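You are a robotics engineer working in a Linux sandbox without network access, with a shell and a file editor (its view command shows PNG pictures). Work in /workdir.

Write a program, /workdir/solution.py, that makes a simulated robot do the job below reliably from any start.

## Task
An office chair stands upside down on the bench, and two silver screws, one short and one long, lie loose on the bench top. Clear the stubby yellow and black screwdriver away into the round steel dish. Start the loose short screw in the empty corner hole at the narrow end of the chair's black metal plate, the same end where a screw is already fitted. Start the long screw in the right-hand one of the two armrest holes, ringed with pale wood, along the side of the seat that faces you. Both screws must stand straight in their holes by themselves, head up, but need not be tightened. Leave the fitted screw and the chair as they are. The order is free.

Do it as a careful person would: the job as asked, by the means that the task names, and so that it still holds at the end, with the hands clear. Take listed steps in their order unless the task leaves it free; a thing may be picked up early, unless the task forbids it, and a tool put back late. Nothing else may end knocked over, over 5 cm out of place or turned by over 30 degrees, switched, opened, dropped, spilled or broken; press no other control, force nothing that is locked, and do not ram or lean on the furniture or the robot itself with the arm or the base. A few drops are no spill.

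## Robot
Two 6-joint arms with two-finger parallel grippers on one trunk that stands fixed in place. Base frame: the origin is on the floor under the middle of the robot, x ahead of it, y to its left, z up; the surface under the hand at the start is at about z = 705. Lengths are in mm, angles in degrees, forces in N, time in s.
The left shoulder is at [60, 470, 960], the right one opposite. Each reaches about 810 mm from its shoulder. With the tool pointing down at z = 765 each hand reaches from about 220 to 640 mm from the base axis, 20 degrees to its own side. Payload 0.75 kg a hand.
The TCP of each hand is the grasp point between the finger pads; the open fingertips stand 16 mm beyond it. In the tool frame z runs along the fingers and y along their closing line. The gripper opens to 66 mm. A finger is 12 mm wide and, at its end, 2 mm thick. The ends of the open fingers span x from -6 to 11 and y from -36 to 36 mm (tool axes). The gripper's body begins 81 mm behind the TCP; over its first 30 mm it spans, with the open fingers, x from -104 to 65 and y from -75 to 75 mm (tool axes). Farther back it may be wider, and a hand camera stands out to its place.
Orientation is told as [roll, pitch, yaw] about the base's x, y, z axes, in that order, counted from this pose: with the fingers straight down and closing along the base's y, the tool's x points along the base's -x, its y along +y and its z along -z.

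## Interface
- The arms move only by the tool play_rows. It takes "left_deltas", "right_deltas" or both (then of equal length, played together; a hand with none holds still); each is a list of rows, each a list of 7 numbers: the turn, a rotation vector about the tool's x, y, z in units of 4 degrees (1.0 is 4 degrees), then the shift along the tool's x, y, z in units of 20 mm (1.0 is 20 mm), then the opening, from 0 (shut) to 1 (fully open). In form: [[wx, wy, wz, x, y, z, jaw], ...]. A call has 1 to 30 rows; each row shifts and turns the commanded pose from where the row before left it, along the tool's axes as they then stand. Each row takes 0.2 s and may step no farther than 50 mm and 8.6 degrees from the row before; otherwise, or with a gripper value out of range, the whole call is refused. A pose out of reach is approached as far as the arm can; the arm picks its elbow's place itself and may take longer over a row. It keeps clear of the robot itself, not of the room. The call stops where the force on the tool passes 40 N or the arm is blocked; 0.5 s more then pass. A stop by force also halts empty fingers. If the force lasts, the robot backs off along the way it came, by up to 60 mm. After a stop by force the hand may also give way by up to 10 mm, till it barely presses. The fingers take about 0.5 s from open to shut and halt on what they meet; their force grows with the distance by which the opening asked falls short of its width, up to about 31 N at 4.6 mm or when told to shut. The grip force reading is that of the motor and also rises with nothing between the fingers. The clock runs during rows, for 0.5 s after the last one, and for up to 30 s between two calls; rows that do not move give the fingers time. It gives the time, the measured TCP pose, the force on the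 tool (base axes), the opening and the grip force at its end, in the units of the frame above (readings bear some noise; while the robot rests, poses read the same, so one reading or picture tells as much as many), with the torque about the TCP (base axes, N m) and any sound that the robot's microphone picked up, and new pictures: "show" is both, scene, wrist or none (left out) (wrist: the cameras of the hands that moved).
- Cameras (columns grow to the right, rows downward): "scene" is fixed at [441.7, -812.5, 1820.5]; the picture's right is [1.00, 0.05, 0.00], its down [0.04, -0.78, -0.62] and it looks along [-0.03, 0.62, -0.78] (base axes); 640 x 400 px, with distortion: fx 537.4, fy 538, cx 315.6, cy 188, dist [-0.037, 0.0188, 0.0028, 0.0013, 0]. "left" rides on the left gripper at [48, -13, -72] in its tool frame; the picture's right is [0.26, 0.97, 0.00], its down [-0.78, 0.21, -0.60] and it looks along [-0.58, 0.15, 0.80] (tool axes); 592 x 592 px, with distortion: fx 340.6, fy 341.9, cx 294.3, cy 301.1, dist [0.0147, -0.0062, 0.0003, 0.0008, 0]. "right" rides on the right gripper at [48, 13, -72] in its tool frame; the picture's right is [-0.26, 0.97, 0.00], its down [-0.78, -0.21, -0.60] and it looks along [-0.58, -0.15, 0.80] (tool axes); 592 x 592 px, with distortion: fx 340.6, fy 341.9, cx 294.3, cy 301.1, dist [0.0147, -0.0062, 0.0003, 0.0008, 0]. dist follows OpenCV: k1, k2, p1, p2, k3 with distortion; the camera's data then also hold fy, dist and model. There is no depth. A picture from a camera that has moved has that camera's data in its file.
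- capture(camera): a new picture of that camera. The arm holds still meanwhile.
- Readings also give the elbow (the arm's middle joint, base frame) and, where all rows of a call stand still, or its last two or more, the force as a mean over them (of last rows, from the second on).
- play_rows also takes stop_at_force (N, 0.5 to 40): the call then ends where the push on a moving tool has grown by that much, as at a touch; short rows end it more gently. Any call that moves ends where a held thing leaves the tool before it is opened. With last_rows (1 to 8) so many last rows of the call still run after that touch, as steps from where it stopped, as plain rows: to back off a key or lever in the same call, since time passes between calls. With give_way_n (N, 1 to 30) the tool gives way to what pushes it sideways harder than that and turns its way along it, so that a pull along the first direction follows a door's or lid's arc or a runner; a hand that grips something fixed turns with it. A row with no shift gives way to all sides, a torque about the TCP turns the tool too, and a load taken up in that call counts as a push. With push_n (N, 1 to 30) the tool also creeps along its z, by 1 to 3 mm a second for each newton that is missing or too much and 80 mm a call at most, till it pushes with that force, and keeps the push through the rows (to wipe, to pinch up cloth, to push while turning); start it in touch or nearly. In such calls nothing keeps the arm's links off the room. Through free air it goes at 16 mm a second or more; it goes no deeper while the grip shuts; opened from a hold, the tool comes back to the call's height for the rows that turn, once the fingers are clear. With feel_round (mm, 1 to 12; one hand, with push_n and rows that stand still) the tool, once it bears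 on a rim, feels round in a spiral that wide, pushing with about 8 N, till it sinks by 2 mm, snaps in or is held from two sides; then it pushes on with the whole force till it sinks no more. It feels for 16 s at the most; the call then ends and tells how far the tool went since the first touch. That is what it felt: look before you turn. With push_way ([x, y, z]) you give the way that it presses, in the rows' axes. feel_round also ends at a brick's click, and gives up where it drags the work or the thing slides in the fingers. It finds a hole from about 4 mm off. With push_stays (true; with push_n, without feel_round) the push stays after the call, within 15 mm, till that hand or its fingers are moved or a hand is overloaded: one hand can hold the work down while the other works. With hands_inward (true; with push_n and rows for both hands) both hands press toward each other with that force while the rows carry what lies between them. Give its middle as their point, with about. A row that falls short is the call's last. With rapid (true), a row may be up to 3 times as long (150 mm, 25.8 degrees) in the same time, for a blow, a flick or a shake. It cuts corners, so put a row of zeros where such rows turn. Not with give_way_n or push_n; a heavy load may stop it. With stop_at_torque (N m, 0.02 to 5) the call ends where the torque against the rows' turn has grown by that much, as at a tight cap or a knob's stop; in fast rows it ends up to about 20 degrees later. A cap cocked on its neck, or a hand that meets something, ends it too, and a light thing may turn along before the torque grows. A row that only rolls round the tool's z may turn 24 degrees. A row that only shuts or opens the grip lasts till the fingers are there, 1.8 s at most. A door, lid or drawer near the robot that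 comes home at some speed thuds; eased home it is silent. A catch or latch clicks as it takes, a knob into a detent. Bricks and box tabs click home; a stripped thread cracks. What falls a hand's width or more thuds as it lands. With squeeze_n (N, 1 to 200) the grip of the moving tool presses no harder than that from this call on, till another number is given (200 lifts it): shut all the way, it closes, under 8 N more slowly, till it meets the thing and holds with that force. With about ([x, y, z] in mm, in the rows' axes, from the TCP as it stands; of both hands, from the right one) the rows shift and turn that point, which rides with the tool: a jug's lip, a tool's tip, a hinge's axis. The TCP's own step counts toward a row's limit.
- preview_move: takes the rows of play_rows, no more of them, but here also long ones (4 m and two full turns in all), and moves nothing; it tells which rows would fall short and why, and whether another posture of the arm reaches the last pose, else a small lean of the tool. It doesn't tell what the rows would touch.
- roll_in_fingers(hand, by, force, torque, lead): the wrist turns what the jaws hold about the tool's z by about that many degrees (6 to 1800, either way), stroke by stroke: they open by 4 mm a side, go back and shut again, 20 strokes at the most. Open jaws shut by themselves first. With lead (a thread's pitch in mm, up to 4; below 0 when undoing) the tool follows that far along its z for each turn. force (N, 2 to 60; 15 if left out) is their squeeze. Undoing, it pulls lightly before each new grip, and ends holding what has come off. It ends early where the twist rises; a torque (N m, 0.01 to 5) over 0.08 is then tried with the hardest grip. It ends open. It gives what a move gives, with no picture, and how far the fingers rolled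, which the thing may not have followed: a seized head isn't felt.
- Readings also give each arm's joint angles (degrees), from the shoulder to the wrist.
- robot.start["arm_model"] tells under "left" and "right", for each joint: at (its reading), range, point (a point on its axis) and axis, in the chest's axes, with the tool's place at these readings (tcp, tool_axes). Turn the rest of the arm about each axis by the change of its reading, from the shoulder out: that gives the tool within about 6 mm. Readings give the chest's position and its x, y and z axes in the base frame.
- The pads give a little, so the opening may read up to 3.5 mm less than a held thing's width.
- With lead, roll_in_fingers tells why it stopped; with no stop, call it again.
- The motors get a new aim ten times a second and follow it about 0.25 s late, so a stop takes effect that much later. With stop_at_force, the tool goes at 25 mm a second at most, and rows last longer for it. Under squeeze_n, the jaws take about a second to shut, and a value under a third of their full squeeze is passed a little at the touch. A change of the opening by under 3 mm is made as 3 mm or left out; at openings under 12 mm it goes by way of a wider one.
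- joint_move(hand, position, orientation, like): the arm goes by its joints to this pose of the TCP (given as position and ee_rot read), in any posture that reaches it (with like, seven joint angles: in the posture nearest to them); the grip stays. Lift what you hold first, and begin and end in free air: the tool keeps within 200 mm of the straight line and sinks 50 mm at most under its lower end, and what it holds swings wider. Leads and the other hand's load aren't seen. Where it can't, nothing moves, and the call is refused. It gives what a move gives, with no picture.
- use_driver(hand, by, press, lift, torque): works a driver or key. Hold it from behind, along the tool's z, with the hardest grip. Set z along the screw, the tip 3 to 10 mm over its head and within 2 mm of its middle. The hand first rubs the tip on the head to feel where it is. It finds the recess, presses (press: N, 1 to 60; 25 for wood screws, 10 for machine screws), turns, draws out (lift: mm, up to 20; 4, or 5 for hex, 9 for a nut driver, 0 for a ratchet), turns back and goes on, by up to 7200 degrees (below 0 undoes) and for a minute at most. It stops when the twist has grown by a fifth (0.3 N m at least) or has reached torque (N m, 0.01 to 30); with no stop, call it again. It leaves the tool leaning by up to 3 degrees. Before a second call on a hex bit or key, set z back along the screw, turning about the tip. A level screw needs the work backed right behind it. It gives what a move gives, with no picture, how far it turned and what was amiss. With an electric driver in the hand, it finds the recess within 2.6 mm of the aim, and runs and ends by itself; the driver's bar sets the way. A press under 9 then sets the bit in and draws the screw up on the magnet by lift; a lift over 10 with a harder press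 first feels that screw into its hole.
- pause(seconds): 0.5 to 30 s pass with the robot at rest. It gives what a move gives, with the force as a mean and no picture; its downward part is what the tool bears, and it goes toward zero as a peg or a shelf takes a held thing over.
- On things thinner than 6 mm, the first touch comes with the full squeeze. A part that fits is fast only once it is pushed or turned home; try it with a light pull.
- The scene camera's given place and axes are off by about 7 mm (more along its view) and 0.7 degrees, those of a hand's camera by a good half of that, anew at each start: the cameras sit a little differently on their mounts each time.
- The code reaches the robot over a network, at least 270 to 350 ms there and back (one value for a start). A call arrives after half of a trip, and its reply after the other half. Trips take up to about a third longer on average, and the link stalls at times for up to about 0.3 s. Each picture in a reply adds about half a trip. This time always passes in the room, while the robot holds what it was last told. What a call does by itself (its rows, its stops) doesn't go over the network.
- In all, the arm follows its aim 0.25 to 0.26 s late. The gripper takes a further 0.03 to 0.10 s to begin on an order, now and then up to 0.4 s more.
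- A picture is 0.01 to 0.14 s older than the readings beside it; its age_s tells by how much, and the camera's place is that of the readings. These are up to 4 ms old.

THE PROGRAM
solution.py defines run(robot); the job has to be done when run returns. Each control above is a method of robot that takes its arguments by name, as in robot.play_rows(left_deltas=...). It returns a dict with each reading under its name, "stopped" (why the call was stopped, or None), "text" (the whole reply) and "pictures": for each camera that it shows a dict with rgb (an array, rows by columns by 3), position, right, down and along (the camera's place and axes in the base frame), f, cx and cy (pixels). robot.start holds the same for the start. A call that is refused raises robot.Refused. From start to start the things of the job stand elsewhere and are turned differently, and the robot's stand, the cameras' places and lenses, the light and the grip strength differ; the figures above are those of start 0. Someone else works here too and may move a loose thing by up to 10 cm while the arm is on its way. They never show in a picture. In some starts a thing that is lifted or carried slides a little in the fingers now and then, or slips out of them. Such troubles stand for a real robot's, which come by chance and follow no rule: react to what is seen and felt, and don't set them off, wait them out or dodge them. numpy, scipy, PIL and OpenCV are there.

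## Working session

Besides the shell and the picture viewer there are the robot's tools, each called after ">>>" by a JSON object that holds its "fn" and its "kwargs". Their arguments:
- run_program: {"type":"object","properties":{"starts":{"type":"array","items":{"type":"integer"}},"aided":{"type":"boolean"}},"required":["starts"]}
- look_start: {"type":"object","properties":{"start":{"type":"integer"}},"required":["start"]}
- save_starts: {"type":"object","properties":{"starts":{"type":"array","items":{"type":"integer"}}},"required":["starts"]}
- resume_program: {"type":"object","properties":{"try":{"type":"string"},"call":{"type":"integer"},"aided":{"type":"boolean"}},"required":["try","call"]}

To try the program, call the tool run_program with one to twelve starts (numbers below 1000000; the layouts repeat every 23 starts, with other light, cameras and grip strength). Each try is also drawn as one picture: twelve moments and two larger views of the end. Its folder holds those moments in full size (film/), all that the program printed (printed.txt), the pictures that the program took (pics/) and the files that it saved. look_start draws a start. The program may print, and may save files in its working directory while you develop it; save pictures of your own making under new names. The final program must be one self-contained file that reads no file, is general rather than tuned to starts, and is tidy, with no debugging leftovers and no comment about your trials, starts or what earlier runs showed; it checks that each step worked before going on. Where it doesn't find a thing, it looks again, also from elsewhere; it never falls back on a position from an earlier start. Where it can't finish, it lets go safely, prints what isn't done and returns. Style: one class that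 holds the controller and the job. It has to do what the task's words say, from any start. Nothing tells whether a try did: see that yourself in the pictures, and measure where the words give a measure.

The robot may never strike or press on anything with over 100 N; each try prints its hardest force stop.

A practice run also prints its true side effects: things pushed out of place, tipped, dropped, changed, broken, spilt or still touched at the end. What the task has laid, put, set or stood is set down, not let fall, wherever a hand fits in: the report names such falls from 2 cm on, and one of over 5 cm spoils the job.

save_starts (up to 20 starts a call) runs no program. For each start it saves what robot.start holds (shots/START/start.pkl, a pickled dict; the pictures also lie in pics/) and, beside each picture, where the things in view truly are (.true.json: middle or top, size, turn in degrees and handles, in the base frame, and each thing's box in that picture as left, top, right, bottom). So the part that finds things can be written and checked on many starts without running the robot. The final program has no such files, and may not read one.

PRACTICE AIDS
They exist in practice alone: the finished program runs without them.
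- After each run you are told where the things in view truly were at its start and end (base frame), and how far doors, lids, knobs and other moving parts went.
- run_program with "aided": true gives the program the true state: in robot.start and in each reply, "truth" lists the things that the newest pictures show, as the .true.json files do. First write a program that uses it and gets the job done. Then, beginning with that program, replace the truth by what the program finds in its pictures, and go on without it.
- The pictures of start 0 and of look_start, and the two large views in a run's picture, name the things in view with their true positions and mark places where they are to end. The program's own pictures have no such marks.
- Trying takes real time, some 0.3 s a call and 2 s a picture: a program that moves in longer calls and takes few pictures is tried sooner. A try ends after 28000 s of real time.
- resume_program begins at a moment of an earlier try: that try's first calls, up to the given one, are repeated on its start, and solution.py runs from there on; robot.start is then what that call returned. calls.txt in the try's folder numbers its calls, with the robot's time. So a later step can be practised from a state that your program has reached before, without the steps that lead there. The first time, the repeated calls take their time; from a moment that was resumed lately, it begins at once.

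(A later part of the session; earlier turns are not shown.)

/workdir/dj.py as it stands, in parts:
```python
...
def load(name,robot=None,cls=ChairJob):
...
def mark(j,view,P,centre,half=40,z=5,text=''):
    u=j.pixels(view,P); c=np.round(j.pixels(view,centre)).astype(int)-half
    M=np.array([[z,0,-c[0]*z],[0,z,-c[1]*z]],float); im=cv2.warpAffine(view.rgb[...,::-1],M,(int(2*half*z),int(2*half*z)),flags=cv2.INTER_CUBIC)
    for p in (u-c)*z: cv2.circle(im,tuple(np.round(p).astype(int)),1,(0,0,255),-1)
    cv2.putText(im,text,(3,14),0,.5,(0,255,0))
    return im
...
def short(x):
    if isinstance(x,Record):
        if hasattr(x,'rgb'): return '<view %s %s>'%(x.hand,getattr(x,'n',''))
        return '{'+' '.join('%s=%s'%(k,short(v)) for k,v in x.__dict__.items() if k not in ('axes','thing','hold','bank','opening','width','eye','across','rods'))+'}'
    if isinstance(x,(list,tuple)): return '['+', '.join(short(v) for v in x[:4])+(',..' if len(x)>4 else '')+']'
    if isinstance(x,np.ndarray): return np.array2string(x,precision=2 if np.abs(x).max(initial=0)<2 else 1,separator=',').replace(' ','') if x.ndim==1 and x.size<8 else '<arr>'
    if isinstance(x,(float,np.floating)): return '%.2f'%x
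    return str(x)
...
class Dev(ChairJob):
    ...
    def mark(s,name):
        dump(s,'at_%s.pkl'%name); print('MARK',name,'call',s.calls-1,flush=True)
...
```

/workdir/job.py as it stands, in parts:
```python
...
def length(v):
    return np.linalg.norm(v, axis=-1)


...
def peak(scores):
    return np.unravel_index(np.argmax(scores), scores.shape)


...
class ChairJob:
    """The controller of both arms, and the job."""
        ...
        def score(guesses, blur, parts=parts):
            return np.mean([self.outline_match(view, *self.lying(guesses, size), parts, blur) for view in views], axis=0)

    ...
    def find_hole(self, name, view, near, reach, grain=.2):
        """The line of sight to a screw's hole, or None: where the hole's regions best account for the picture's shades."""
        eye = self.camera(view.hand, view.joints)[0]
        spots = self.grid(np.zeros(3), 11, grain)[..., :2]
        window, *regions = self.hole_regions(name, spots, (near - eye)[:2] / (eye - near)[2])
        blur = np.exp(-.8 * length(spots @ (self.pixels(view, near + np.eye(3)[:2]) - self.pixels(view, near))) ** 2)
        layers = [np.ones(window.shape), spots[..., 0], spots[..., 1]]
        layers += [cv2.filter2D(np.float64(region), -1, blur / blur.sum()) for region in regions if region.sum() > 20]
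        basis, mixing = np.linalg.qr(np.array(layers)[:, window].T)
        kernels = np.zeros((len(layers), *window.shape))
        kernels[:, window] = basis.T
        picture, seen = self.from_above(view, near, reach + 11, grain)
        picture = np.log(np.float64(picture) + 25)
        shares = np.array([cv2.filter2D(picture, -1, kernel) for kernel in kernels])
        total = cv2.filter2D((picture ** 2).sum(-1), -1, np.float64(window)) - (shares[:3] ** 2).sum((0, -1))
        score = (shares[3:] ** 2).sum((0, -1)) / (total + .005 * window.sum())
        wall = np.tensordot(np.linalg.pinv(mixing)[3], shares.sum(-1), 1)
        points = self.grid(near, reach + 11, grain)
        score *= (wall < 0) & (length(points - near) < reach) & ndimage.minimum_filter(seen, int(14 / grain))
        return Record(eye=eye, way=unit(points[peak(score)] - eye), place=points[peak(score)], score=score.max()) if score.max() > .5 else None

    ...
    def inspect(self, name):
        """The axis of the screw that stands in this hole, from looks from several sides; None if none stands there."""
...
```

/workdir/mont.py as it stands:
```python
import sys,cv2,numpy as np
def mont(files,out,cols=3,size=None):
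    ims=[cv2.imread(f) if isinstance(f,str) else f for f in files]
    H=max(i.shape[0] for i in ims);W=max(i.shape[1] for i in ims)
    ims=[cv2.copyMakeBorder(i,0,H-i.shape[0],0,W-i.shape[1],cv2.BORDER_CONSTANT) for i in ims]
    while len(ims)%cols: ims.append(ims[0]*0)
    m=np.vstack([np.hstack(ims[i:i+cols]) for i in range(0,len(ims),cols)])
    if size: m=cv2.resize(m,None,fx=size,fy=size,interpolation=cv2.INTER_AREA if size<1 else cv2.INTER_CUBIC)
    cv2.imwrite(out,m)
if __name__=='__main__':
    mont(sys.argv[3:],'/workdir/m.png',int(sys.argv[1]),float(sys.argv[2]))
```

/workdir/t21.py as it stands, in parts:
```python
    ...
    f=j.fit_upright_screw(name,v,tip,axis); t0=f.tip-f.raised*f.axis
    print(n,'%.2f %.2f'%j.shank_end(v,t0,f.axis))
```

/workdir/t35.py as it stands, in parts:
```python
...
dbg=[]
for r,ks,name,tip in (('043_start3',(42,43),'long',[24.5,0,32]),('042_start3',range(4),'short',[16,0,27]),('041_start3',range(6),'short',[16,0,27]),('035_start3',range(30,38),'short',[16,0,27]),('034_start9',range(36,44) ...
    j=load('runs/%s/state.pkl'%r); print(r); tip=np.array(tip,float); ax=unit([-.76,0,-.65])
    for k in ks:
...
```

>>> {"fn": "resume_program", "kwargs": {"try": "044_start3", "call": 1134, "aided": true}}

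```text
start 3: the program ran to its end; ended at 1818 s after 107 calls; force stops 0; side effects: none; picture: runs/045_start3/film.png
truly, at the start (base frame, mm): stubby screwdriver middle [515.0, -56.0, 801.0], turned -17.0 degrees; screw dish middle [274.0, -54.0, 718.0], turned -87.0 degrees; short screw middle [364.0, 169.0, 710.0], turned 0.0 degrees; near left plate hole top [641.0, 80.0, 780.0], turned -102.0 degrees; long screw middle [335.0, 86.0, 710.0], turned -90.0 degrees; near right armrest hole top [510.0, -65.0, 780.0], turned -102.0 degrees; castor middle [399.0, -2.0, 1167.0], turned -102.0 degrees; castor middle [645.0, 251.0, 1167.0], turned -102.0 degrees; castor socket middle [567.0, -296.0, 1135.0], turned to 0.0 degrees (shut 0.0, open 360.0); gas lift middle [700.0, -27.0, 1061.0], slid to -0.0 (shut -100.0, open 0.0); five-star base middle [700.0, -27.0, 1120.0], turned to -0.0 degrees (shut 0.0, open 360.0); red screwdriver middle [694.0, 143.0, 800.0], turned 174.0 degrees; tilt housing middle [700.0, -34.0, 840.0], turned to -0.0 degrees (shut 0.0, open 12.0)
truly, at the end (base frame, mm): stubby screwdriver middle [280.0, -56.0, 726.0], turned -45.0 degrees; screw dish middle [274.0, -54.0, 718.0], turned -87.0 degrees; short screw middle [643.0, 79.0, 793.0], turned 151.0 degrees; near left plate hole top [641.0, 80.0, 780.0], turned -102.0 degrees; long screw middle [513.0, -69.0, 796.0], turned 153.0 degrees; near right armrest hole top [510.0, -65.0, 780.0], turned -102.0 degrees; tilt housing middle [700.0, -34.0, 840.0], turned to -0.0 degrees (shut 0.0, open 12.0); tilt mechanism middle [700.0, -21.0, 803.0], turned -90.0 degrees; tension knob middle [700.0, -102.0, 852.0], turned to 360.0 degrees (shut 0.0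, open 1440.0); chair seat middle [718.0, -14.0, 745.0], turned -102.0 degrees; short screw middle [759.0, 80.0, 779.0], turned -82.0 degrees; height lever middle [797.0, -2.0, 845.0], turned to -0.0 degrees (shut 0.0, open 12.0); gas lift middle [700.0, -27.0, 1060.0], slid to -0.4 (shut -100.0, open 0.0); red screwdriver middle [695.0, 143.0, 800.0], turned 174.0 degrees; five-star base middle [700.0, -27.0, 1120.0], turned to -0.0 degrees (shut 0.0, open 360.0); castor middle [400.0, -2.0, 1166.0], turned -102.0 degrees
truly, parts that move: castor socket turns from 0 (shut) to 360 (open) degrees: 0 at the start, 0 to 0 on the way, 0 at the end; gas lift slides from -100 (shut) to 0 (open) mm: -0 at the start, -0.4 to -0 on the way, -0.4 at the end; five-star base turns from 0 (shut) to 360 (open) degrees: -0 at the start, -0 to -0 on the way, -0 at the end; tilt housing turns from 0 (shut) to 12 (open) degrees: -0 at the start, -0 to -0 on the way, -0 at the end; tension knob turns from 0 (shut) to 1440 (open) degrees: 360 at the start, 360 to 360 on the way, 360 at the end; height lever turns from 0 (shut) to 12 (open) degrees: -0 at the start, -0 to -0 on the way, -0 at the end
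216 s
```

```bash
cd /workdir; grep "SEE\|Error\|STOP" runs/045_start3/log.txt
```

```text
SEE start    tcp [-2.8,-0.1,0.] w 11.5 [509.0, -64.0, 797.0] 3 136.0
SEE held (0, 0) tcp [-0.11,-0.58,-0.18] w 11.5 [510.0, -66.0, 797.0] 2 135.0
SEE open     tcp [-0.38,-1.1,-0.38] w 19.5 [510.0, -67.0, 797.0] 7 134.0
SEE shut     tcp [-0.35,-0.97,-0.68] w 11.5 [511.0, -66.0, 797.0] 2 139.0
SEE held (0, 0) tcp [0.1,-0.65,-0.77] w 11.5 [511.0, -66.0, 797.0] 4 138.0
SEE open     tcp [-0.34,-1.28,-0.87] w 19.5 [511.0, -68.0, 797.0] 11 139.0
SEE shut     tcp [-0.34,-1.27,-0.57] w 11.5 [511.0, -66.0, 797.0] 4 139.0
SEE held (1.5, 0) tcp [1.2,-2.1,0.2] w 11.5 [512.0, -66.0, 799.0] 7 138.0
SEE open     tcp [0.84,-1.73,0.17] w 19.5 [511.0, -68.0, 796.0] 13 145.0
SEE shut     tcp [0.8,-2.,0.1] w 11.8 [511.0, -66.0, 797.0] 8 147.0
SEE held (3, 0) tcp [3.1,-0.6,0.5] w 11.8 [513.0, -66.0, 798.0] 13 142.0
SEE open     tcp [2.9,-0.9,0.6] w 19.8 [514.0, -67.0, 796.0] 16 150.0
SEE shut     tcp [3.2,-1.,0.8] w 11.5 [514.0, -67.0, 796.0] 16 149.0
  !!STOP stopped in row 2 (left hand): the held thing left the tool; the commanded pose is now the measured one
SEE held (0, 1.5) tcp [-1.1,-1.,4.2] w 0.0 [514.0, -66.0, 796.0] 16 149.0
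SEE open     tcp [-1.7,-0.9,3.4] w 20.1 [514.0, -66.0, 796.0] 16 149.0
SEE shut     tcp [-1.5,-0.8,4.] w 0.0 [514.0, -66.0, 796.0] 16 149.0
SEE held (0, -1.5) tcp [-0.2,-1.3,4.6] w 0.0 [514.0, -66.0, 796.0] 17 149.0
SEE open     tcp [-0.9,-1.7,3.4] w 20.1 [514.0, -66.0, 796.0] 16 149.0
SEE shut     tcp [-0.8,-1.4,3.5] w 0.0 [514.0, -67.0, 796.0] 17 150.0
SEE held (-1.5, 0) tcp [-2.,0.6,1.6] w 0.0 [514.0, -67.0, 796.0] 17 150.0
SEE open     tcp [-2.,5.,1.9] w 18.3 [513.0, -69.0, 796.0] 22 153.0
SEE shut     tcp [-2.9,0.7,1.3] w 0.0 [513.0, -69.0, 796.0] 22 154.0
SEE held (0, 0) tcp [-0.55,-0.12,1.17] w 0.0 [513.0, -69.0, 796.0] 22 154.0
SEE open     tcp [1.3,10.1,0.6] w 19.2 [513.0, -70.0, 796.0] 22 154.0
SEE shut     tcp [-0.92,1.21,0.39] w 0.0 [513.0, -69.0, 796.0] 20 153.0
```

```bash
cd /workdir; cat > t36.py <<'E'
from dj import *
from mont import mont
import job,inspect,textwrap
src=textwrap.dedent(inspect.getsource(ChairJob.find_hole)).replace("    return Record(eye","    second=(score*(length(points-points[peak(score)])>3)).max()\n    return Record(second=second,eye").replace("if score.max() > .5 else None","")
exec(src,job.__dict__); ChairJob.find_hole=job.find_hole
ims=[]
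for r,name,ks in (('044_start3','long',(0,1,11,12,13,14,15,16,18,19,20,23,24,25)),('035_start3','short',(30,31,32,33,47,48,49,50)),('034_start9','short',(37,38,39))):
    j=load('runs/%s/state.pkl'%r); name+=' screw'
    for k in ks:
        v=j.all[k]; j.arms[v.hand].errors=v.errors; s=j.find_hole(name,v,j.holes[name].place,12)
        print(r,k,'%.2f %.2f'%(s.score,s.second),short(s.place-j.holes[name].place),'el %.0f'%np.degrees(np.arcsin(-s.way[2])))
        ims.append(mark(j,v,s.place[None],j.holes[name].place,40,2.2,'%d %.2f'%(k,s.score)))
mont(ims,'m.png',9,1)
E
python3 t36.py
```

```text
044_start3 0 0.89 0.42 [0.2,-4.4,0.] el 58
044_start3 1 0.92 0.46 [-1.,-3.8,0.] el 42
044_start3 11 0.77 0.28 [0.2,0.2,0.] el 40
044_start3 12 0.64 0.32 [0.,-0.2,0.] el 37
044_start3 13 0.32 0.29 [-0.2,0.4,0.] el 32
044_start3 14 0.69 0.31 [0.2,0.2,0.] el 36
044_start3 15 0.48 0.27 [0.,0.2,0.] el 36
044_start3 16 0.57 0.26 [0.,0.,0.] el 37
044_start3 18 0.57 0.48 [8.8,7.,0.] el 27
044_start3 19 0.43 0.30 [8.2,-5.,0.] el 44
044_start3 20 0.52 0.27 [10.2,4.8,0.] el 30
044_start3 23 0.84 0.53 [-0.2,2.2,0.] el 28
044_start3 24 0.65 0.36 [-0.6,-4.6,0.] el 45
044_start3 25 0.72 0.44 [0.2,1.4,0.] el 31
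035_start3 30 0.75 0.52 [-0.6,0.2,0.] el 34
035_start3 31 0.81 0.48 [-0.6,0.2,0.] el 28
035_start3 32 0.73 0.48 [-0.8,0.2,0.] el 31
035_start3 33 0.66 0.41 [-0.2,-0.2,0.] el 31
035_start3 47 0.63 0.47 [-1.6,-0.2,0.] el 27
035_start3 48 0.00 0.00 [-23.,-23.,0.] el 17
035_start3 49 0.00 0.00 [-23.,-23.,0.] el 9
035_start3 50 0.77 0.53 [-2.4,-0.8,0.] el 27
034_start9 37 0.86 0.59 [-0.8,0.4,0.] el 29
034_start9 38 0.86 0.68 [0.,0.2,0.] el 30
034_start9 39 0.85 0.72 [0.2,0.,0.] el 32
```

View /workdir/m.png

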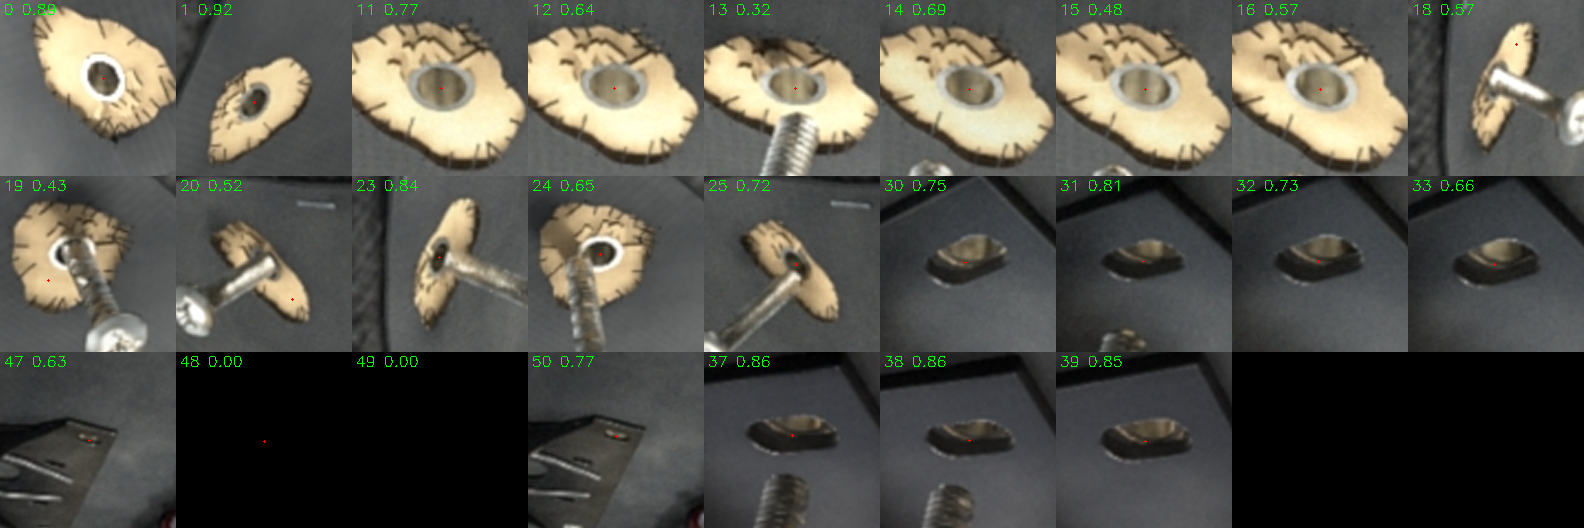

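```bash
cd /workdir && wc -l parts/*.py && cat parts/00_head.py parts/10_kin.py
```

```text
  155 parts/00_head.py
   61 parts/10_kin.py
  110 parts/20_motion.py
  123 parts/30_plan.py
  120 parts/40_cam.py
  282 parts/50_find.py
  252 parts/60_steps.py
  238 parts/70_screws.py
 1341 total
"""Puts the stubby screwdriver into the dish and starts two screws in an upturned office chair.

Lengths are in mm and angles in degrees. A pose is a place and a matrix whose columns are the tool's axes.
"""
from itertools import product
from types import SimpleNamespace as Record

import cv2
import numpy as np
from scipy import ndimage
from scipy.optimize import least_squares
from scipy.spatial.transform import Rotation

HANDS = ('left', 'right')
OTHER = {'left': 'right', 'right': 'left'}
JOINTS = [0, 1, 3, 4, 5, 6]                  # the readings that belong to real joints
UP = np.array([0., 0., 1.])
TOOL_DOWN = np.diag([-1., 1., -1.])          # the tool's axes at roll = pitch = yaw = 0
FULL_OPENING = 66.
SLAB_FRONT, SLAB_TOP = 165., 835.            # the plate that carries the robot's shoulders
BENCH_HEIGHT = 705.                          # as told; measured before anything is touched
HEADROOM = 45.                               # kept over the bench and the seat while travelling
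LEVEL_DOUBT = 12.                            # how far from its expected height a top may be felt
FINE_STEP = .8                               # by which a held screw is lowered
RISE = 85.                                   # from how high a hand comes straight down on its work

# Balls that cover a hand, as x, y, z (tool axes) and radius.
HAND_BALLS = np.array([[0, 0, -150, 42], [0, 45, -97, 30], [0, -45, -97, 30], [30, 0, -97, 35], [-40, 0, -105, 35],
                       [-78, 0, -92, 36], [48, 0, -72, 22], [0, 28, -55, 24], [0, -28, -55, 24], [0, 0, -15, 18]], float)
# Corners of a finger, with y counted from its pad.
FINGER = np.array([[-2, 0, 16], [9, 0, 16], [-2, 2, 16], [9, 2, 16], [-10, 0, -60], [29, 0, -50], [30, 36, -50], [-10, 36, -60]])
FINGER_END = FINGER[:2].mean(0)

# The chair's build, in its own axes: the origin is the foot of its column on the upturned face of the seat,
# x runs across the seat away from the robot and y toward the plate's narrow end.
SEAT_THICKNESS = 80.
SEAT_MIDDLE, SEAT_HALF_SIDE = np.array([0, 25.]), np.array([250, 235.])
ARMREST_HOLES = np.array([[-190, -38, 0], [-172, 92, 0], [178, 88, 0], [190, -38, 0.]])    # the near right one first
PLATE_HOLE = np.array([-59, 107, 3.])
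BLACK_SPOTS = np.array([[-20, -30, 0], [-15, 10, 0], [20, -60, 0], [-60, -90, 0], [-252, -90, 0], [-243, 20, 0.]])
CLOTH_SPOTS = np.array([[-90, 0, 0], [-130, 90, 0], [-150, -130, 0], [0, -155, 0], [-150, 25, 0.]])
HANDY_SPOTS = np.array(list(product((-150, -130, -110), (0, 25, 50, 75), [0.])))    # bare cloth to lay a screw on
# Rods that cover its housing, knob and column, and one leg of the star with its castor: both ends and a radius.
CHAIR_RODS = np.array([[0, -50, 10, 0, 45, 10, 42], [0, -64, 22, 0, -82, 90, 32], [0, 0, 0, 0, 0, 330, 30.]])
LEG_RODS = np.array([[0, 0, 305, 300, 0, 343, 12], [295, 0, 360, 295, 0, 392, 22.]])
LEG_BERTH = 18.                              # added to the legs' radii, as their place is known only roughly

SCREW_LENGTHS = {'short screw': 26., 'long screw': 34.}
HOLES = {'short screw': PLATE_HOLE, 'long screw': ARMREST_HOLES[0]}
PLATE_THICKNESS, SLOT_RADIUS, SLOT_STRETCH = 3., 4., 3.
BORE_RADIUS, NUT_RADIUS, BORE_DEPTH = 3.5, 5.3, 5.
SLANT = 34.                                  # a screw is taken with the fingers leaning this far toward its tip
REST_LEAN = 3.5                              # a started screw is left resting on the wall of its hole at this angle
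MOST_LEAN = 6.                               # a screw that leans by more than this is straightened
SHANK_RADIUS, HEAD_RADIUS, HEAD_HEIGHT = 3., 6.5, 4.
HANDLE_RADIUS, BELLY = 15.5, 20.             # the screwdriver's handle is thickest this far behind its middle
DISH_RADIUS, DISH_HEIGHT, FLOOR_RADIUS, DISH_FLOOR = 69., 26., 56.5, 5.

# Postures to look round from: the wrist's place, and the tool's azimuth, tilt and roll.
OUTLOOKS = [((140, 210, 1240), 50, 10), ((140, 210, 1240), 22, 12), ((140, 210, 1240), -5, 8), ((200, 210, 1120), 20, 10, -40),
            ((190, 210, 1020), 10, 35, -90), ((190, 210, 1020), 25, 40)]
MORE_OUTLOOKS = [((150, 300, 1240), 40, 12), ((150, 130, 1240), 5, 12), ((150, 130, 1240), 65, 12), ((180, 210, 1100), -15, 20)]


def unit(v):
    v = np.asarray(v, float)
    return v / np.linalg.norm(v, axis=-1, keepdims=True)


def length(v):
    return np.linalg.norm(v, axis=-1)


def wrap(angle):
    return (np.asarray(angle) + 180) % 360 - 180


def bearing(v):
    v = np.asarray(v)
    return np.degrees(np.arctan2(v[..., 1], v[..., 0]))


def rotation(vector):
    return Rotation.from_rotvec(vector, degrees=True).as_matrix()


def rotation_vector(matrix):
    return Rotation.from_matrix(matrix).as_rotvec(degrees=True)


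def about_x(angle):
    return rotation(np.multiply.outer(angle, [1., 0., 0.]))


def about_y(angle):
    return rotation(np.multiply.outer(angle, [0., 1., 0.]))


def about_z(angle):
    return rotation(np.multiply.outer(angle, UP))


def heading(angle):
    return about_z(angle)[..., 0]


def leaning(azimuth, tilt, roll=0.):
    """Tool axes for fingers that lean from straight down toward an azimuth; at roll 0 the camera trails."""
    return about_z(azimuth) @ about_y(180 - np.asarray(tilt)) @ about_z(roll)


def combinations(*choices):
    """One array per list of choices, together holding every combination."""
    return np.array(list(product(*choices)), float).T


def disc_mean(picture, outer, inner=0.):
    """The mean round every pixel over a disc or a ring; the radii are in pixels."""
    distance = np.hypot(*np.ogrid[-int(outer) - 1:int(outer) + 2, -int(outer) - 1:int(outer) + 2])
    weights = np.clip(outer + .5 - distance, 0, 1) * (np.clip(distance - inner + .5, 0, 1) if inner else 1)
    return cv2.filter2D(picture, -1, weights / weights.sum())


def peak(scores):
    return np.unravel_index(np.argmax(scores), scores.shape)


def sample(picture, spots):
    """A picture's values at (column, row) spots, blended between its pixels."""
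    return ndimage.map_coordinates(picture, [spots[..., 1], spots[..., 0]], order=1, mode='nearest')


class ChairJob:
    """The controller of both arms, and the job."""

    def __init__(self, robot):
        self.robot = robot
        self.random = np.random.default_rng(0)
        self.sift = cv2.SIFT_create(1200, contrastThreshold=.015)
        self.arms = {hand: self.build_arm(hand) for hand in HANDS}
        self.views, self.matches = [], []
        self.bench = BENCH_HEIGHT
        self.chair = self.bare_bench = None
        self.last_seen = {}                  # where the loose things were, by name
        self.holes = {}
        self.obstacles = {}                  # upright cylinders to keep clear of, by name: the middle of the top and a radius
        self.taken_from = None               # the pose in which the thing in the hand was picked up
        self.working = None                  # the one hand that isn't parked
        self.take_readings(robot.start)
        for hand, arm in self.arms.items():
            picture = robot.start['pictures'][hand]
            place, axes = self.pose(hand)
            arm.camera_place = (picture['position'] - place) @ axes
            arm.camera_axes = rotation(rotation_vector(axes.T @ np.c_[picture['right'], picture['down'], picture['along']]))

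    # ------------------------------------------------------------------ kinematics

    def build_arm(self, hand):
        start = self.robot.start
        model = start['arm_model'][hand]
        points = np.array(model['point'])
        upper = points[3] - points[1]
        azimuth = -np.sign(points[1, 1]) * model['at'][0]
        return Record(sign=-np.sign(points[1, 1]), shoulder=start['chest position'] + points[1],
                      upper=length(upper), fore=length(points[5] - points[3]), hand=length(model['tcp'] - points[5]),
                      bend=np.degrees(np.arctan2(upper @ heading(azimuth), upper[2])) - model['at'][1],
                      limits=np.array(model['range'])[JOINTS].T,
                      errors=np.zeros(12),            # of the six joint readings, the camera's place and its axes
                      command=np.array(start[hand + '_joint angles'])[JOINTS] - [0, .5, 0, 0, 0, 0],
                      jaw=1., joints=None)

    def chain(self, hand, joints):
        """Elbow, wrist, TCP and tool axes for one or many sets of joint angles."""
        arm, q = self.arms[hand], np.asarray(joints, float).T
        plane = about_z(arm.sign * q[0])
        elbow = arm.shoulder + (plane @ about_y(q[1] + arm.bend))[..., 2] * arm.upper
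        forearm = plane @ about_y(q[1] + q[2])
        wrist = elbow + forearm[..., 2] * arm.fore
        axes = forearm @ about_z(arm.sign * q[3]) @ about_y(q[4]) @ about_z(arm.sign * q[5])
        return elbow, wrist, wrist + axes[..., 2] * arm.hand, axes

    def joints_for(self, hand, place, axes):
        """Joint angles for one or many poses; a pose out of reach gives a stretched elbow."""
        arm = self.arms[hand]
        wrist = place - axes[..., 2] * arm.hand - arm.shoulder
        span, a, b = length(wrist), arm.upper, arm.fore
        elbow, rise, inner = np.degrees(np.arccos(np.clip(
            [(span ** 2 - a * a - b * b) / (2 * a * b), wrist[..., 2] / span, (span ** 2 + a * a - b * b) / (2 * a * span)],
            -1, 1)))
        rest = (about_z(bearing(wrist)) @ about_y(rise - inner + elbow)).swapaxes(-1, -2) @ axes
        return np.stack([arm.sign * bearing(wrist), rise - inner - arm.bend, elbow + arm.bend,
                         arm.sign * bearing(rest[..., 2]), np.degrees(np.arccos(np.clip(rest[..., 2, 2], -1, 1))),
                         arm.sign * bearing(rest[..., 2, :] * [-1, 1, 0])], axis=-1)

    def take_readings(self, reply):
        """Keeps a reply; the joint angles are refined by the pose, which is told more finely."""
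        self.reply = reply
        for hand, arm in self.arms.items():
            told = np.array(reply[hand + '_joint angles'])[JOINTS]
            axes = Rotation.from_euler('xyz', reply[hand + '_ee_rot'], degrees=True).as_matrix() @ TOOL_DOWN
            fine = self.joints_for(hand, np.array(reply[hand + '_position']), axes)
            arm.joints = fine if np.abs(fine - told).max() < .5 else told

    def joints(self, hand):
        return self.arms[hand].joints + self.arms[hand].errors[:6]

    def pose(self, hand):
        return self.chain(hand, self.joints(hand))[2:]

    def where(self, hand, point):
        place, axes = self.pose(hand)
        return place + axes @ point

    def width(self, hand):
        return self.reply[hand + '_width']
```

```bash
cd /workdir && cat parts/20_motion.py parts/30_plan.py
```

```text
    # ------------------------------------------------------------------ moving

    def play(self, hand, rows, **options):
        """Plays rows of any number; tells whether all of them ran."""
        for first in range(0, len(rows), 30):
            self.take_readings(self.robot.play_rows(**{hand + '_deltas': rows[first:first + 30]}, **options))
            if self.reply['stopped']:
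                self.arms[hand].command = self.arms[hand].joints
                return False
        return True

    def still_row(self, hand):
        return [0.] * 6 + [self.arms[hand].jaw]

    def rows_between(self, hand, start, goal):
        """The rows that take the command straight from one posture to another."""
        (place, next_place), (axes, next_axes) = self.chain(hand, np.array([start, goal]))[2:]
        turn, shift = rotation_vector(axes.T @ next_axes), next_place - place
        count = int(max(length(shift) / 48, length(turn) / 8.4)) + 1
        return [np.r_[turn / count / 4, shift @ axes @ rotation(turn * part / count) / count / 20, self.arms[hand].jaw].tolist()
                for part in range(count)]

    def slack(self, hand, joints):
        """How far the command has to be behind or ahead of each joint before friction and weight let it move."""
        reach = length((self.chain(hand, joints)[1] - self.arms[hand].shoulder)[:2])
        return np.array([-.15, -1.3 - reach / 700, -.5, -.1, -.3, -.1]), np.array([.15, .5, .4, .1, .2, .1])

    def follow(self, hand, path):
        """Moves through a list of joint angles, leading each joint by its slack; tells whether the arm arrived."""
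        arm = self.arms[hand]
        begin = last = arm.joints
        lead, rows = arm.command - arm.joints, []
        for joints in np.asarray(path) - arm.errors[:6]:
            behind, ahead = self.slack(hand, joints)
            command = last + lead
            lead = np.where(joints - last > .03, ahead, np.where(joints - last < -.03, behind, lead))
            rows += self.rows_between(hand, command, joints + lead)
            last = joints
        if not self.play(hand, rows + [self.still_row(hand)]):
            return False
        left_over = np.clip(last + lead - arm.joints, *self.slack(hand, arm.joints))
        arm.command = arm.joints + np.where(np.abs(arm.joints - begin) > .2, lead, left_over)
        return np.abs(arm.joints - last).max() < 4

    def line_to(self, hand, place, axes=None, step=20.):
        """Moves straight to a pose, by so many mm a row."""
        start, start_axes = self.pose(hand)
        turn = np.zeros(3) if axes is None else rotation_vector(start_axes.T @ axes)
        count = int(max(length(place - start) / step, length(turn) / 5)) + 1
        parts = np.arange(1, count + 1)[:, None] / count
        path = self.joints_for(hand, start + (place - start) * parts, start_axes @ rotation(turn * parts))
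        return self.follow(hand, path)

    def nudge(self, hand, offset, point):
        """Moves a point of the tool a little, sideways by the wrist and up or down by the shoulder; the other joints go slack.

        The arm ignores a very small change of its aim, so the rows go by way of a slightly higher one.
        """
        arm, fine = self.arms[hand], np.eye(6)[[1, 3, 4, 5]] / 100
        places, axes = self.chain(hand, self.joints(hand) + np.r_[np.zeros((1, 6)), fine])[2:]
        shifts = (places + axes @ point)[1:] - self.where(hand, point)
        effect = np.c_[shifts[1:, :2], rotation_vector(axes[2:] @ axes[0].T) / 10]
        behind, ahead = arm.joints + self.slack(hand, arm.joints)
        aim = np.r_[arm.joints[0], behind[1] if offset[2] > 0 else max(arm.command[1], ahead[1] - .3), arm.joints[2], arm.command[3:]]
        aim += np.r_[offset[2] / shifts[0, 2], np.linalg.lstsq(effect.T, np.r_[offset[:2], 0, 0, 0])[0]] @ fine
        higher = aim + 3 / shifts[0, 2] * fine[0]
        rows = self.rows_between(hand, arm.command, higher) + self.rows_between(hand, higher, aim)
        arm.command = aim
        return self.play(hand, rows)

    def lift(self, hand, height):
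        return self.line_to(hand, self.pose(hand)[0] + height * UP, step=12)

    def sink(self, hand, place, doubt, point, leeway, step):
        """Lowers a point of the tool on a place till the tool bears on something, at most by the doubt under the place.

        Every new aim shakes the hand a little, so none is given while the shoulder is creeping down of itself and
        the point is bound to land within the leeway. Returns where the point has come to rest, or None if stopped.
        """
        heights, lowest, pressed = [np.inf] * 2, np.inf, 0.
        for _ in range(90):
            spot = self.where(hand, point)
            reach = spot - self.arms[hand].shoulder
            height, way = spot[2] - place[2], np.cross(np.cross(UP, reach), reach)
            heights.append(height)
            if height < lowest - .3:
                lowest, pressed = height, 0.
            if height < -doubt or pressed > (3 if height < doubt else 8):
                break
            miss = (place - spot + way * height / way[2])[:2]
            astray = height > 1 and length(miss) > leeway + height / 20 and pressed < 1.5
            down = step * (height > 5 or heights[-3] - height < step / 2)
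            pressed += down
            if not (astray or down):
                self.play(hand, [self.still_row(hand)])
            elif not self.nudge(hand, np.r_[.8 * miss * astray, -down], point):
                return None
        return self.where(hand, point)

    def come_down(self, hand, place, axes, doubt, point=np.zeros(3), leeway=1., step=1.5):
        """Goes to just above a place, and sinks from there."""
        arrived = self.line_to(hand, place + (doubt + 5) * UP - axes @ point, axes, step=10)
        return self.sink(hand, place, doubt, point, leeway, step) if arrived else None

    def set_jaws(self, hand, opening):
        """Opens or shuts the fingers and returns the opening at which they have come to rest."""
        self.arms[hand].jaw = float(opening / FULL_OPENING)
        self.play(hand, [self.still_row(hand)] * 4)
        return self.width(hand)

    # ------------------------------------------------------------------ keeping clear

    def balls(self, hand, joints):
        """Middles and radii of balls that cover the arm, for one or many sets of joint angles."""
        arm, q = self.arms[hand], np.asarray(joints).T
        elbow, wrist, place, axes = self.chain(hand, joints)
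        corner = arm.shoulder + (about_z(arm.sign * q[0]) @ about_y(q[1]))[..., 2] * 285
        middles = [arm.shoulder + (corner - arm.shoulder) * part for part in (.45, .6, .75, .88, 1)]
        middles += [elbow + (wrist - elbow) * part for part in np.linspace(0, 1, 8)]
        middles += [place + axes @ ball[:3] for ball in HAND_BALLS]
        return np.stack(middles, axis=-2), np.r_[[28] * 3, 36, 42, 50, 36, [28] * 3, [38] * 3, HAND_BALLS[:, 3]]

    def fit(self, hand, joints):
        """Whether postures lie within the joints' ranges, with the elbow and the wrist not stretched out."""
        low, high = self.arms[hand].limits
        return ((joints > low + 4) & (joints < high - 4)).all(-1) & (np.abs(joints[..., 2] - 103) < 60) & (joints[..., 4] > 12)

    def clearance(self, hand, joints, headroom=0.):
        """The least distance from the arm to the room and to the robot, whose other arm is parked.

        The bench and the seat count as higher by the headroom, for what lies on them and what the hand holds.
        """
        points, radii = self.balls(hand, joints)
        x, z = points[..., 0], points[..., 2]
        others, other_radii = self.balls(OTHER[hand], self.parked(OTHER[hand]))
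        gaps = [z - self.bench - headroom, np.hypot(np.maximum(x - SLAB_FRONT, 0), np.maximum(z - SLAB_TOP, 0)) - 5,
                length(points[..., :2]) - 45, (length(points[..., None, :] - others) - other_radii).min(-1) - 10,
                self.chair_distance(points, headroom)]
        gaps += [np.hypot(np.maximum(length(points[..., :2] - top[:2]) - radius, 0), np.maximum(z - top[2], 0))
                 for top, radius in self.obstacles.values()]
        return np.where(self.fit(hand, joints), (np.min(gaps, axis=0) - radii).min(-1), -100)

    def chair_distance(self, points, headroom=0.):
        """The distance to the chair; as long as it hasn't been found, to wherever it could be."""
        if self.chair is None:
            x, z = points[..., 0], points[..., 2] - self.bench
            return np.minimum(np.maximum(290 - x, 375 - z), np.minimum(430 - x, z - 130))
        local = (points - self.chair.place) @ self.chair.axes
        beside = length(np.maximum(np.abs(local[..., :2] - SEAT_MIDDLE) - SEAT_HALF_SIDE + 60, 0)) - 60
        above = local[..., 2] - headroom
        seat = np.where(beside < 0, above, np.hypot(beside, np.maximum(above, 0)))
        starts, runs = self.chair.rods[:, :3], self.chair.rods[:, 3:6] - self.chair.rods[:, :3]
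        offsets = local[..., None, :] - starts
        parts = np.clip((offsets * runs).sum(-1) / (runs * runs).sum(-1), 0, 1)
        radii = self.chair.rods[:, 6] + self.chair.berth * (np.arange(len(runs)) >= len(CHAIR_RODS))
        return np.minimum(seat, (length(offsets - parts[..., None] * runs) - radii).min(-1))

    def way_is_free(self, hand, start, goal, margin):
        count = int(np.abs((goal - start) * [3, 3, 2.5, 1.2, 1.2, .8]).max() / 5) + 2
        return self.clearance(hand, np.linspace(start, goal, count)[1:], HEADROOM).min() >= margin

    def route(self, hand, goal, margin):
        """Postures that lead to the goal by free straight moves of the joints, or None."""
        start = self.joints(hand)
        margin = min(margin, self.clearance(hand, np.array([start, goal]), HEADROOM).min() - 1)
        if self.way_is_free(hand, start, goal, margin):
            return [goal]
        between = start + (goal - start) * self.random.random((2000, 6))
        between[::2, 1:3] += (self.parked(hand)[1:3] - between[::2, 1:3]) * self.random.random((1000, 1))
        stops = self.random.normal(between, self.random.uniform(.1, 1.2, (2000, 1)) * [20, 25, 25, 40, 30, 40])
        stops = stops[self.clearance(hand, stops, HEADROOM) > margin + 3]
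        from_start, to_goal = [], []
        for stop in stops[np.argsort(self.effort(stops - start) + self.effort(stops - goal))][:400]:
            leaves, arrives = self.way_is_free(hand, start, stop, margin), self.way_is_free(hand, stop, goal, margin)
            if leaves and arrives:
                return [stop, goal]
            from_start += [stop] * bool(leaves)
            to_goal += [stop] * bool(arrives)
        for first, second in sorted(product(from_start[:30], to_goal[:30]), key=lambda two: self.effort(two[0] - two[1])):
            if self.way_is_free(hand, first, second, margin):
                return [first, second, goal]
        return None

    @staticmethod
    def effort(change):
        return length(change * [2, 2, 2, 1, 1, .6])

    def travel(self, hand, goal):
        """Moves to a posture round all that is in the way; tells whether the arm arrived."""
        if self.working == OTHER[hand] and not self.travel(self.working, self.parked(self.working)):
            return False
        self.working = hand
        stops = self.route(hand, goal, 20) or self.route(hand, goal, 10)
        if stops is None:
            return False
        path = [self.joints(hand)]
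        for stop in stops:
            count = int(np.abs((stop - path[-1]) / [3, 3, 4, 6, 6, 7]).max()) + 2
            path += list(np.linspace(path[-1], stop, count)[1:]) + [stop]
        return self.follow(hand, path[1:])

    def drawn_back(self, hand, wrist, azimuth, tilt, roll=0.):
        """The posture with the wrist at a place on its own side; azimuth and roll count toward the other arm."""
        arm = self.arms[hand]
        axes = leaning(arm.sign * azimuth, tilt, arm.sign * roll)
        return self.joints_for(hand, np.multiply(wrist, [1, -arm.sign, 1]) + axes[:, 2] * arm.hand, axes)

    def parked(self, hand):
        return self.drawn_back(hand, (110, 300, 1230), 75, 0)

    def rate(self, hand, places, axes, rise):
        """How awkward poses are to which the hand comes down by the rise: infinitely, if out of reach or too near something."""
        work, entry = self.joints_for(hand, places, axes), self.joints_for(hand, places + rise * UP, axes)
        fit = self.fit(hand, work) & self.fit(hand, entry) & (np.abs(work - entry).max(-1) < 70)
        room = np.zeros(len(work))
        if fit.any():
            room[fit] = np.minimum(self.clearance(hand, work[fit]) + 8, self.clearance(hand, entry[fit], HEADROOM))
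        cost = np.maximum(65 - work[:, 2], 0) / 8 + np.maximum(30 - work[:, 4], 0) / 8 + np.maximum(30 - room, 0) / 6
        return np.where(room > 13, cost, np.inf)

    def choose(self, hand, places, axes, cost, rise=RISE):
        """The best of many poses that the hand can get to, with the posture from which it comes down; None if there is none."""
        best = Record(cost=np.inf)
        for some in np.array_split(np.argsort(cost), len(cost) // 600 + 1):
            if cost[some].min(initial=np.inf) >= best.cost:
                break
            total = cost[some] + self.rate(hand, places[some], axes[some], rise)
            if total.min() < best.cost:
                index = some[total.argmin()]
                best = Record(hand=hand, place=places[index], axes=axes[index], cost=total.min(),
                              entry=self.joints_for(hand, places[index] + rise * UP, axes[index]))
        return best if np.isfinite(best.cost) else None
```

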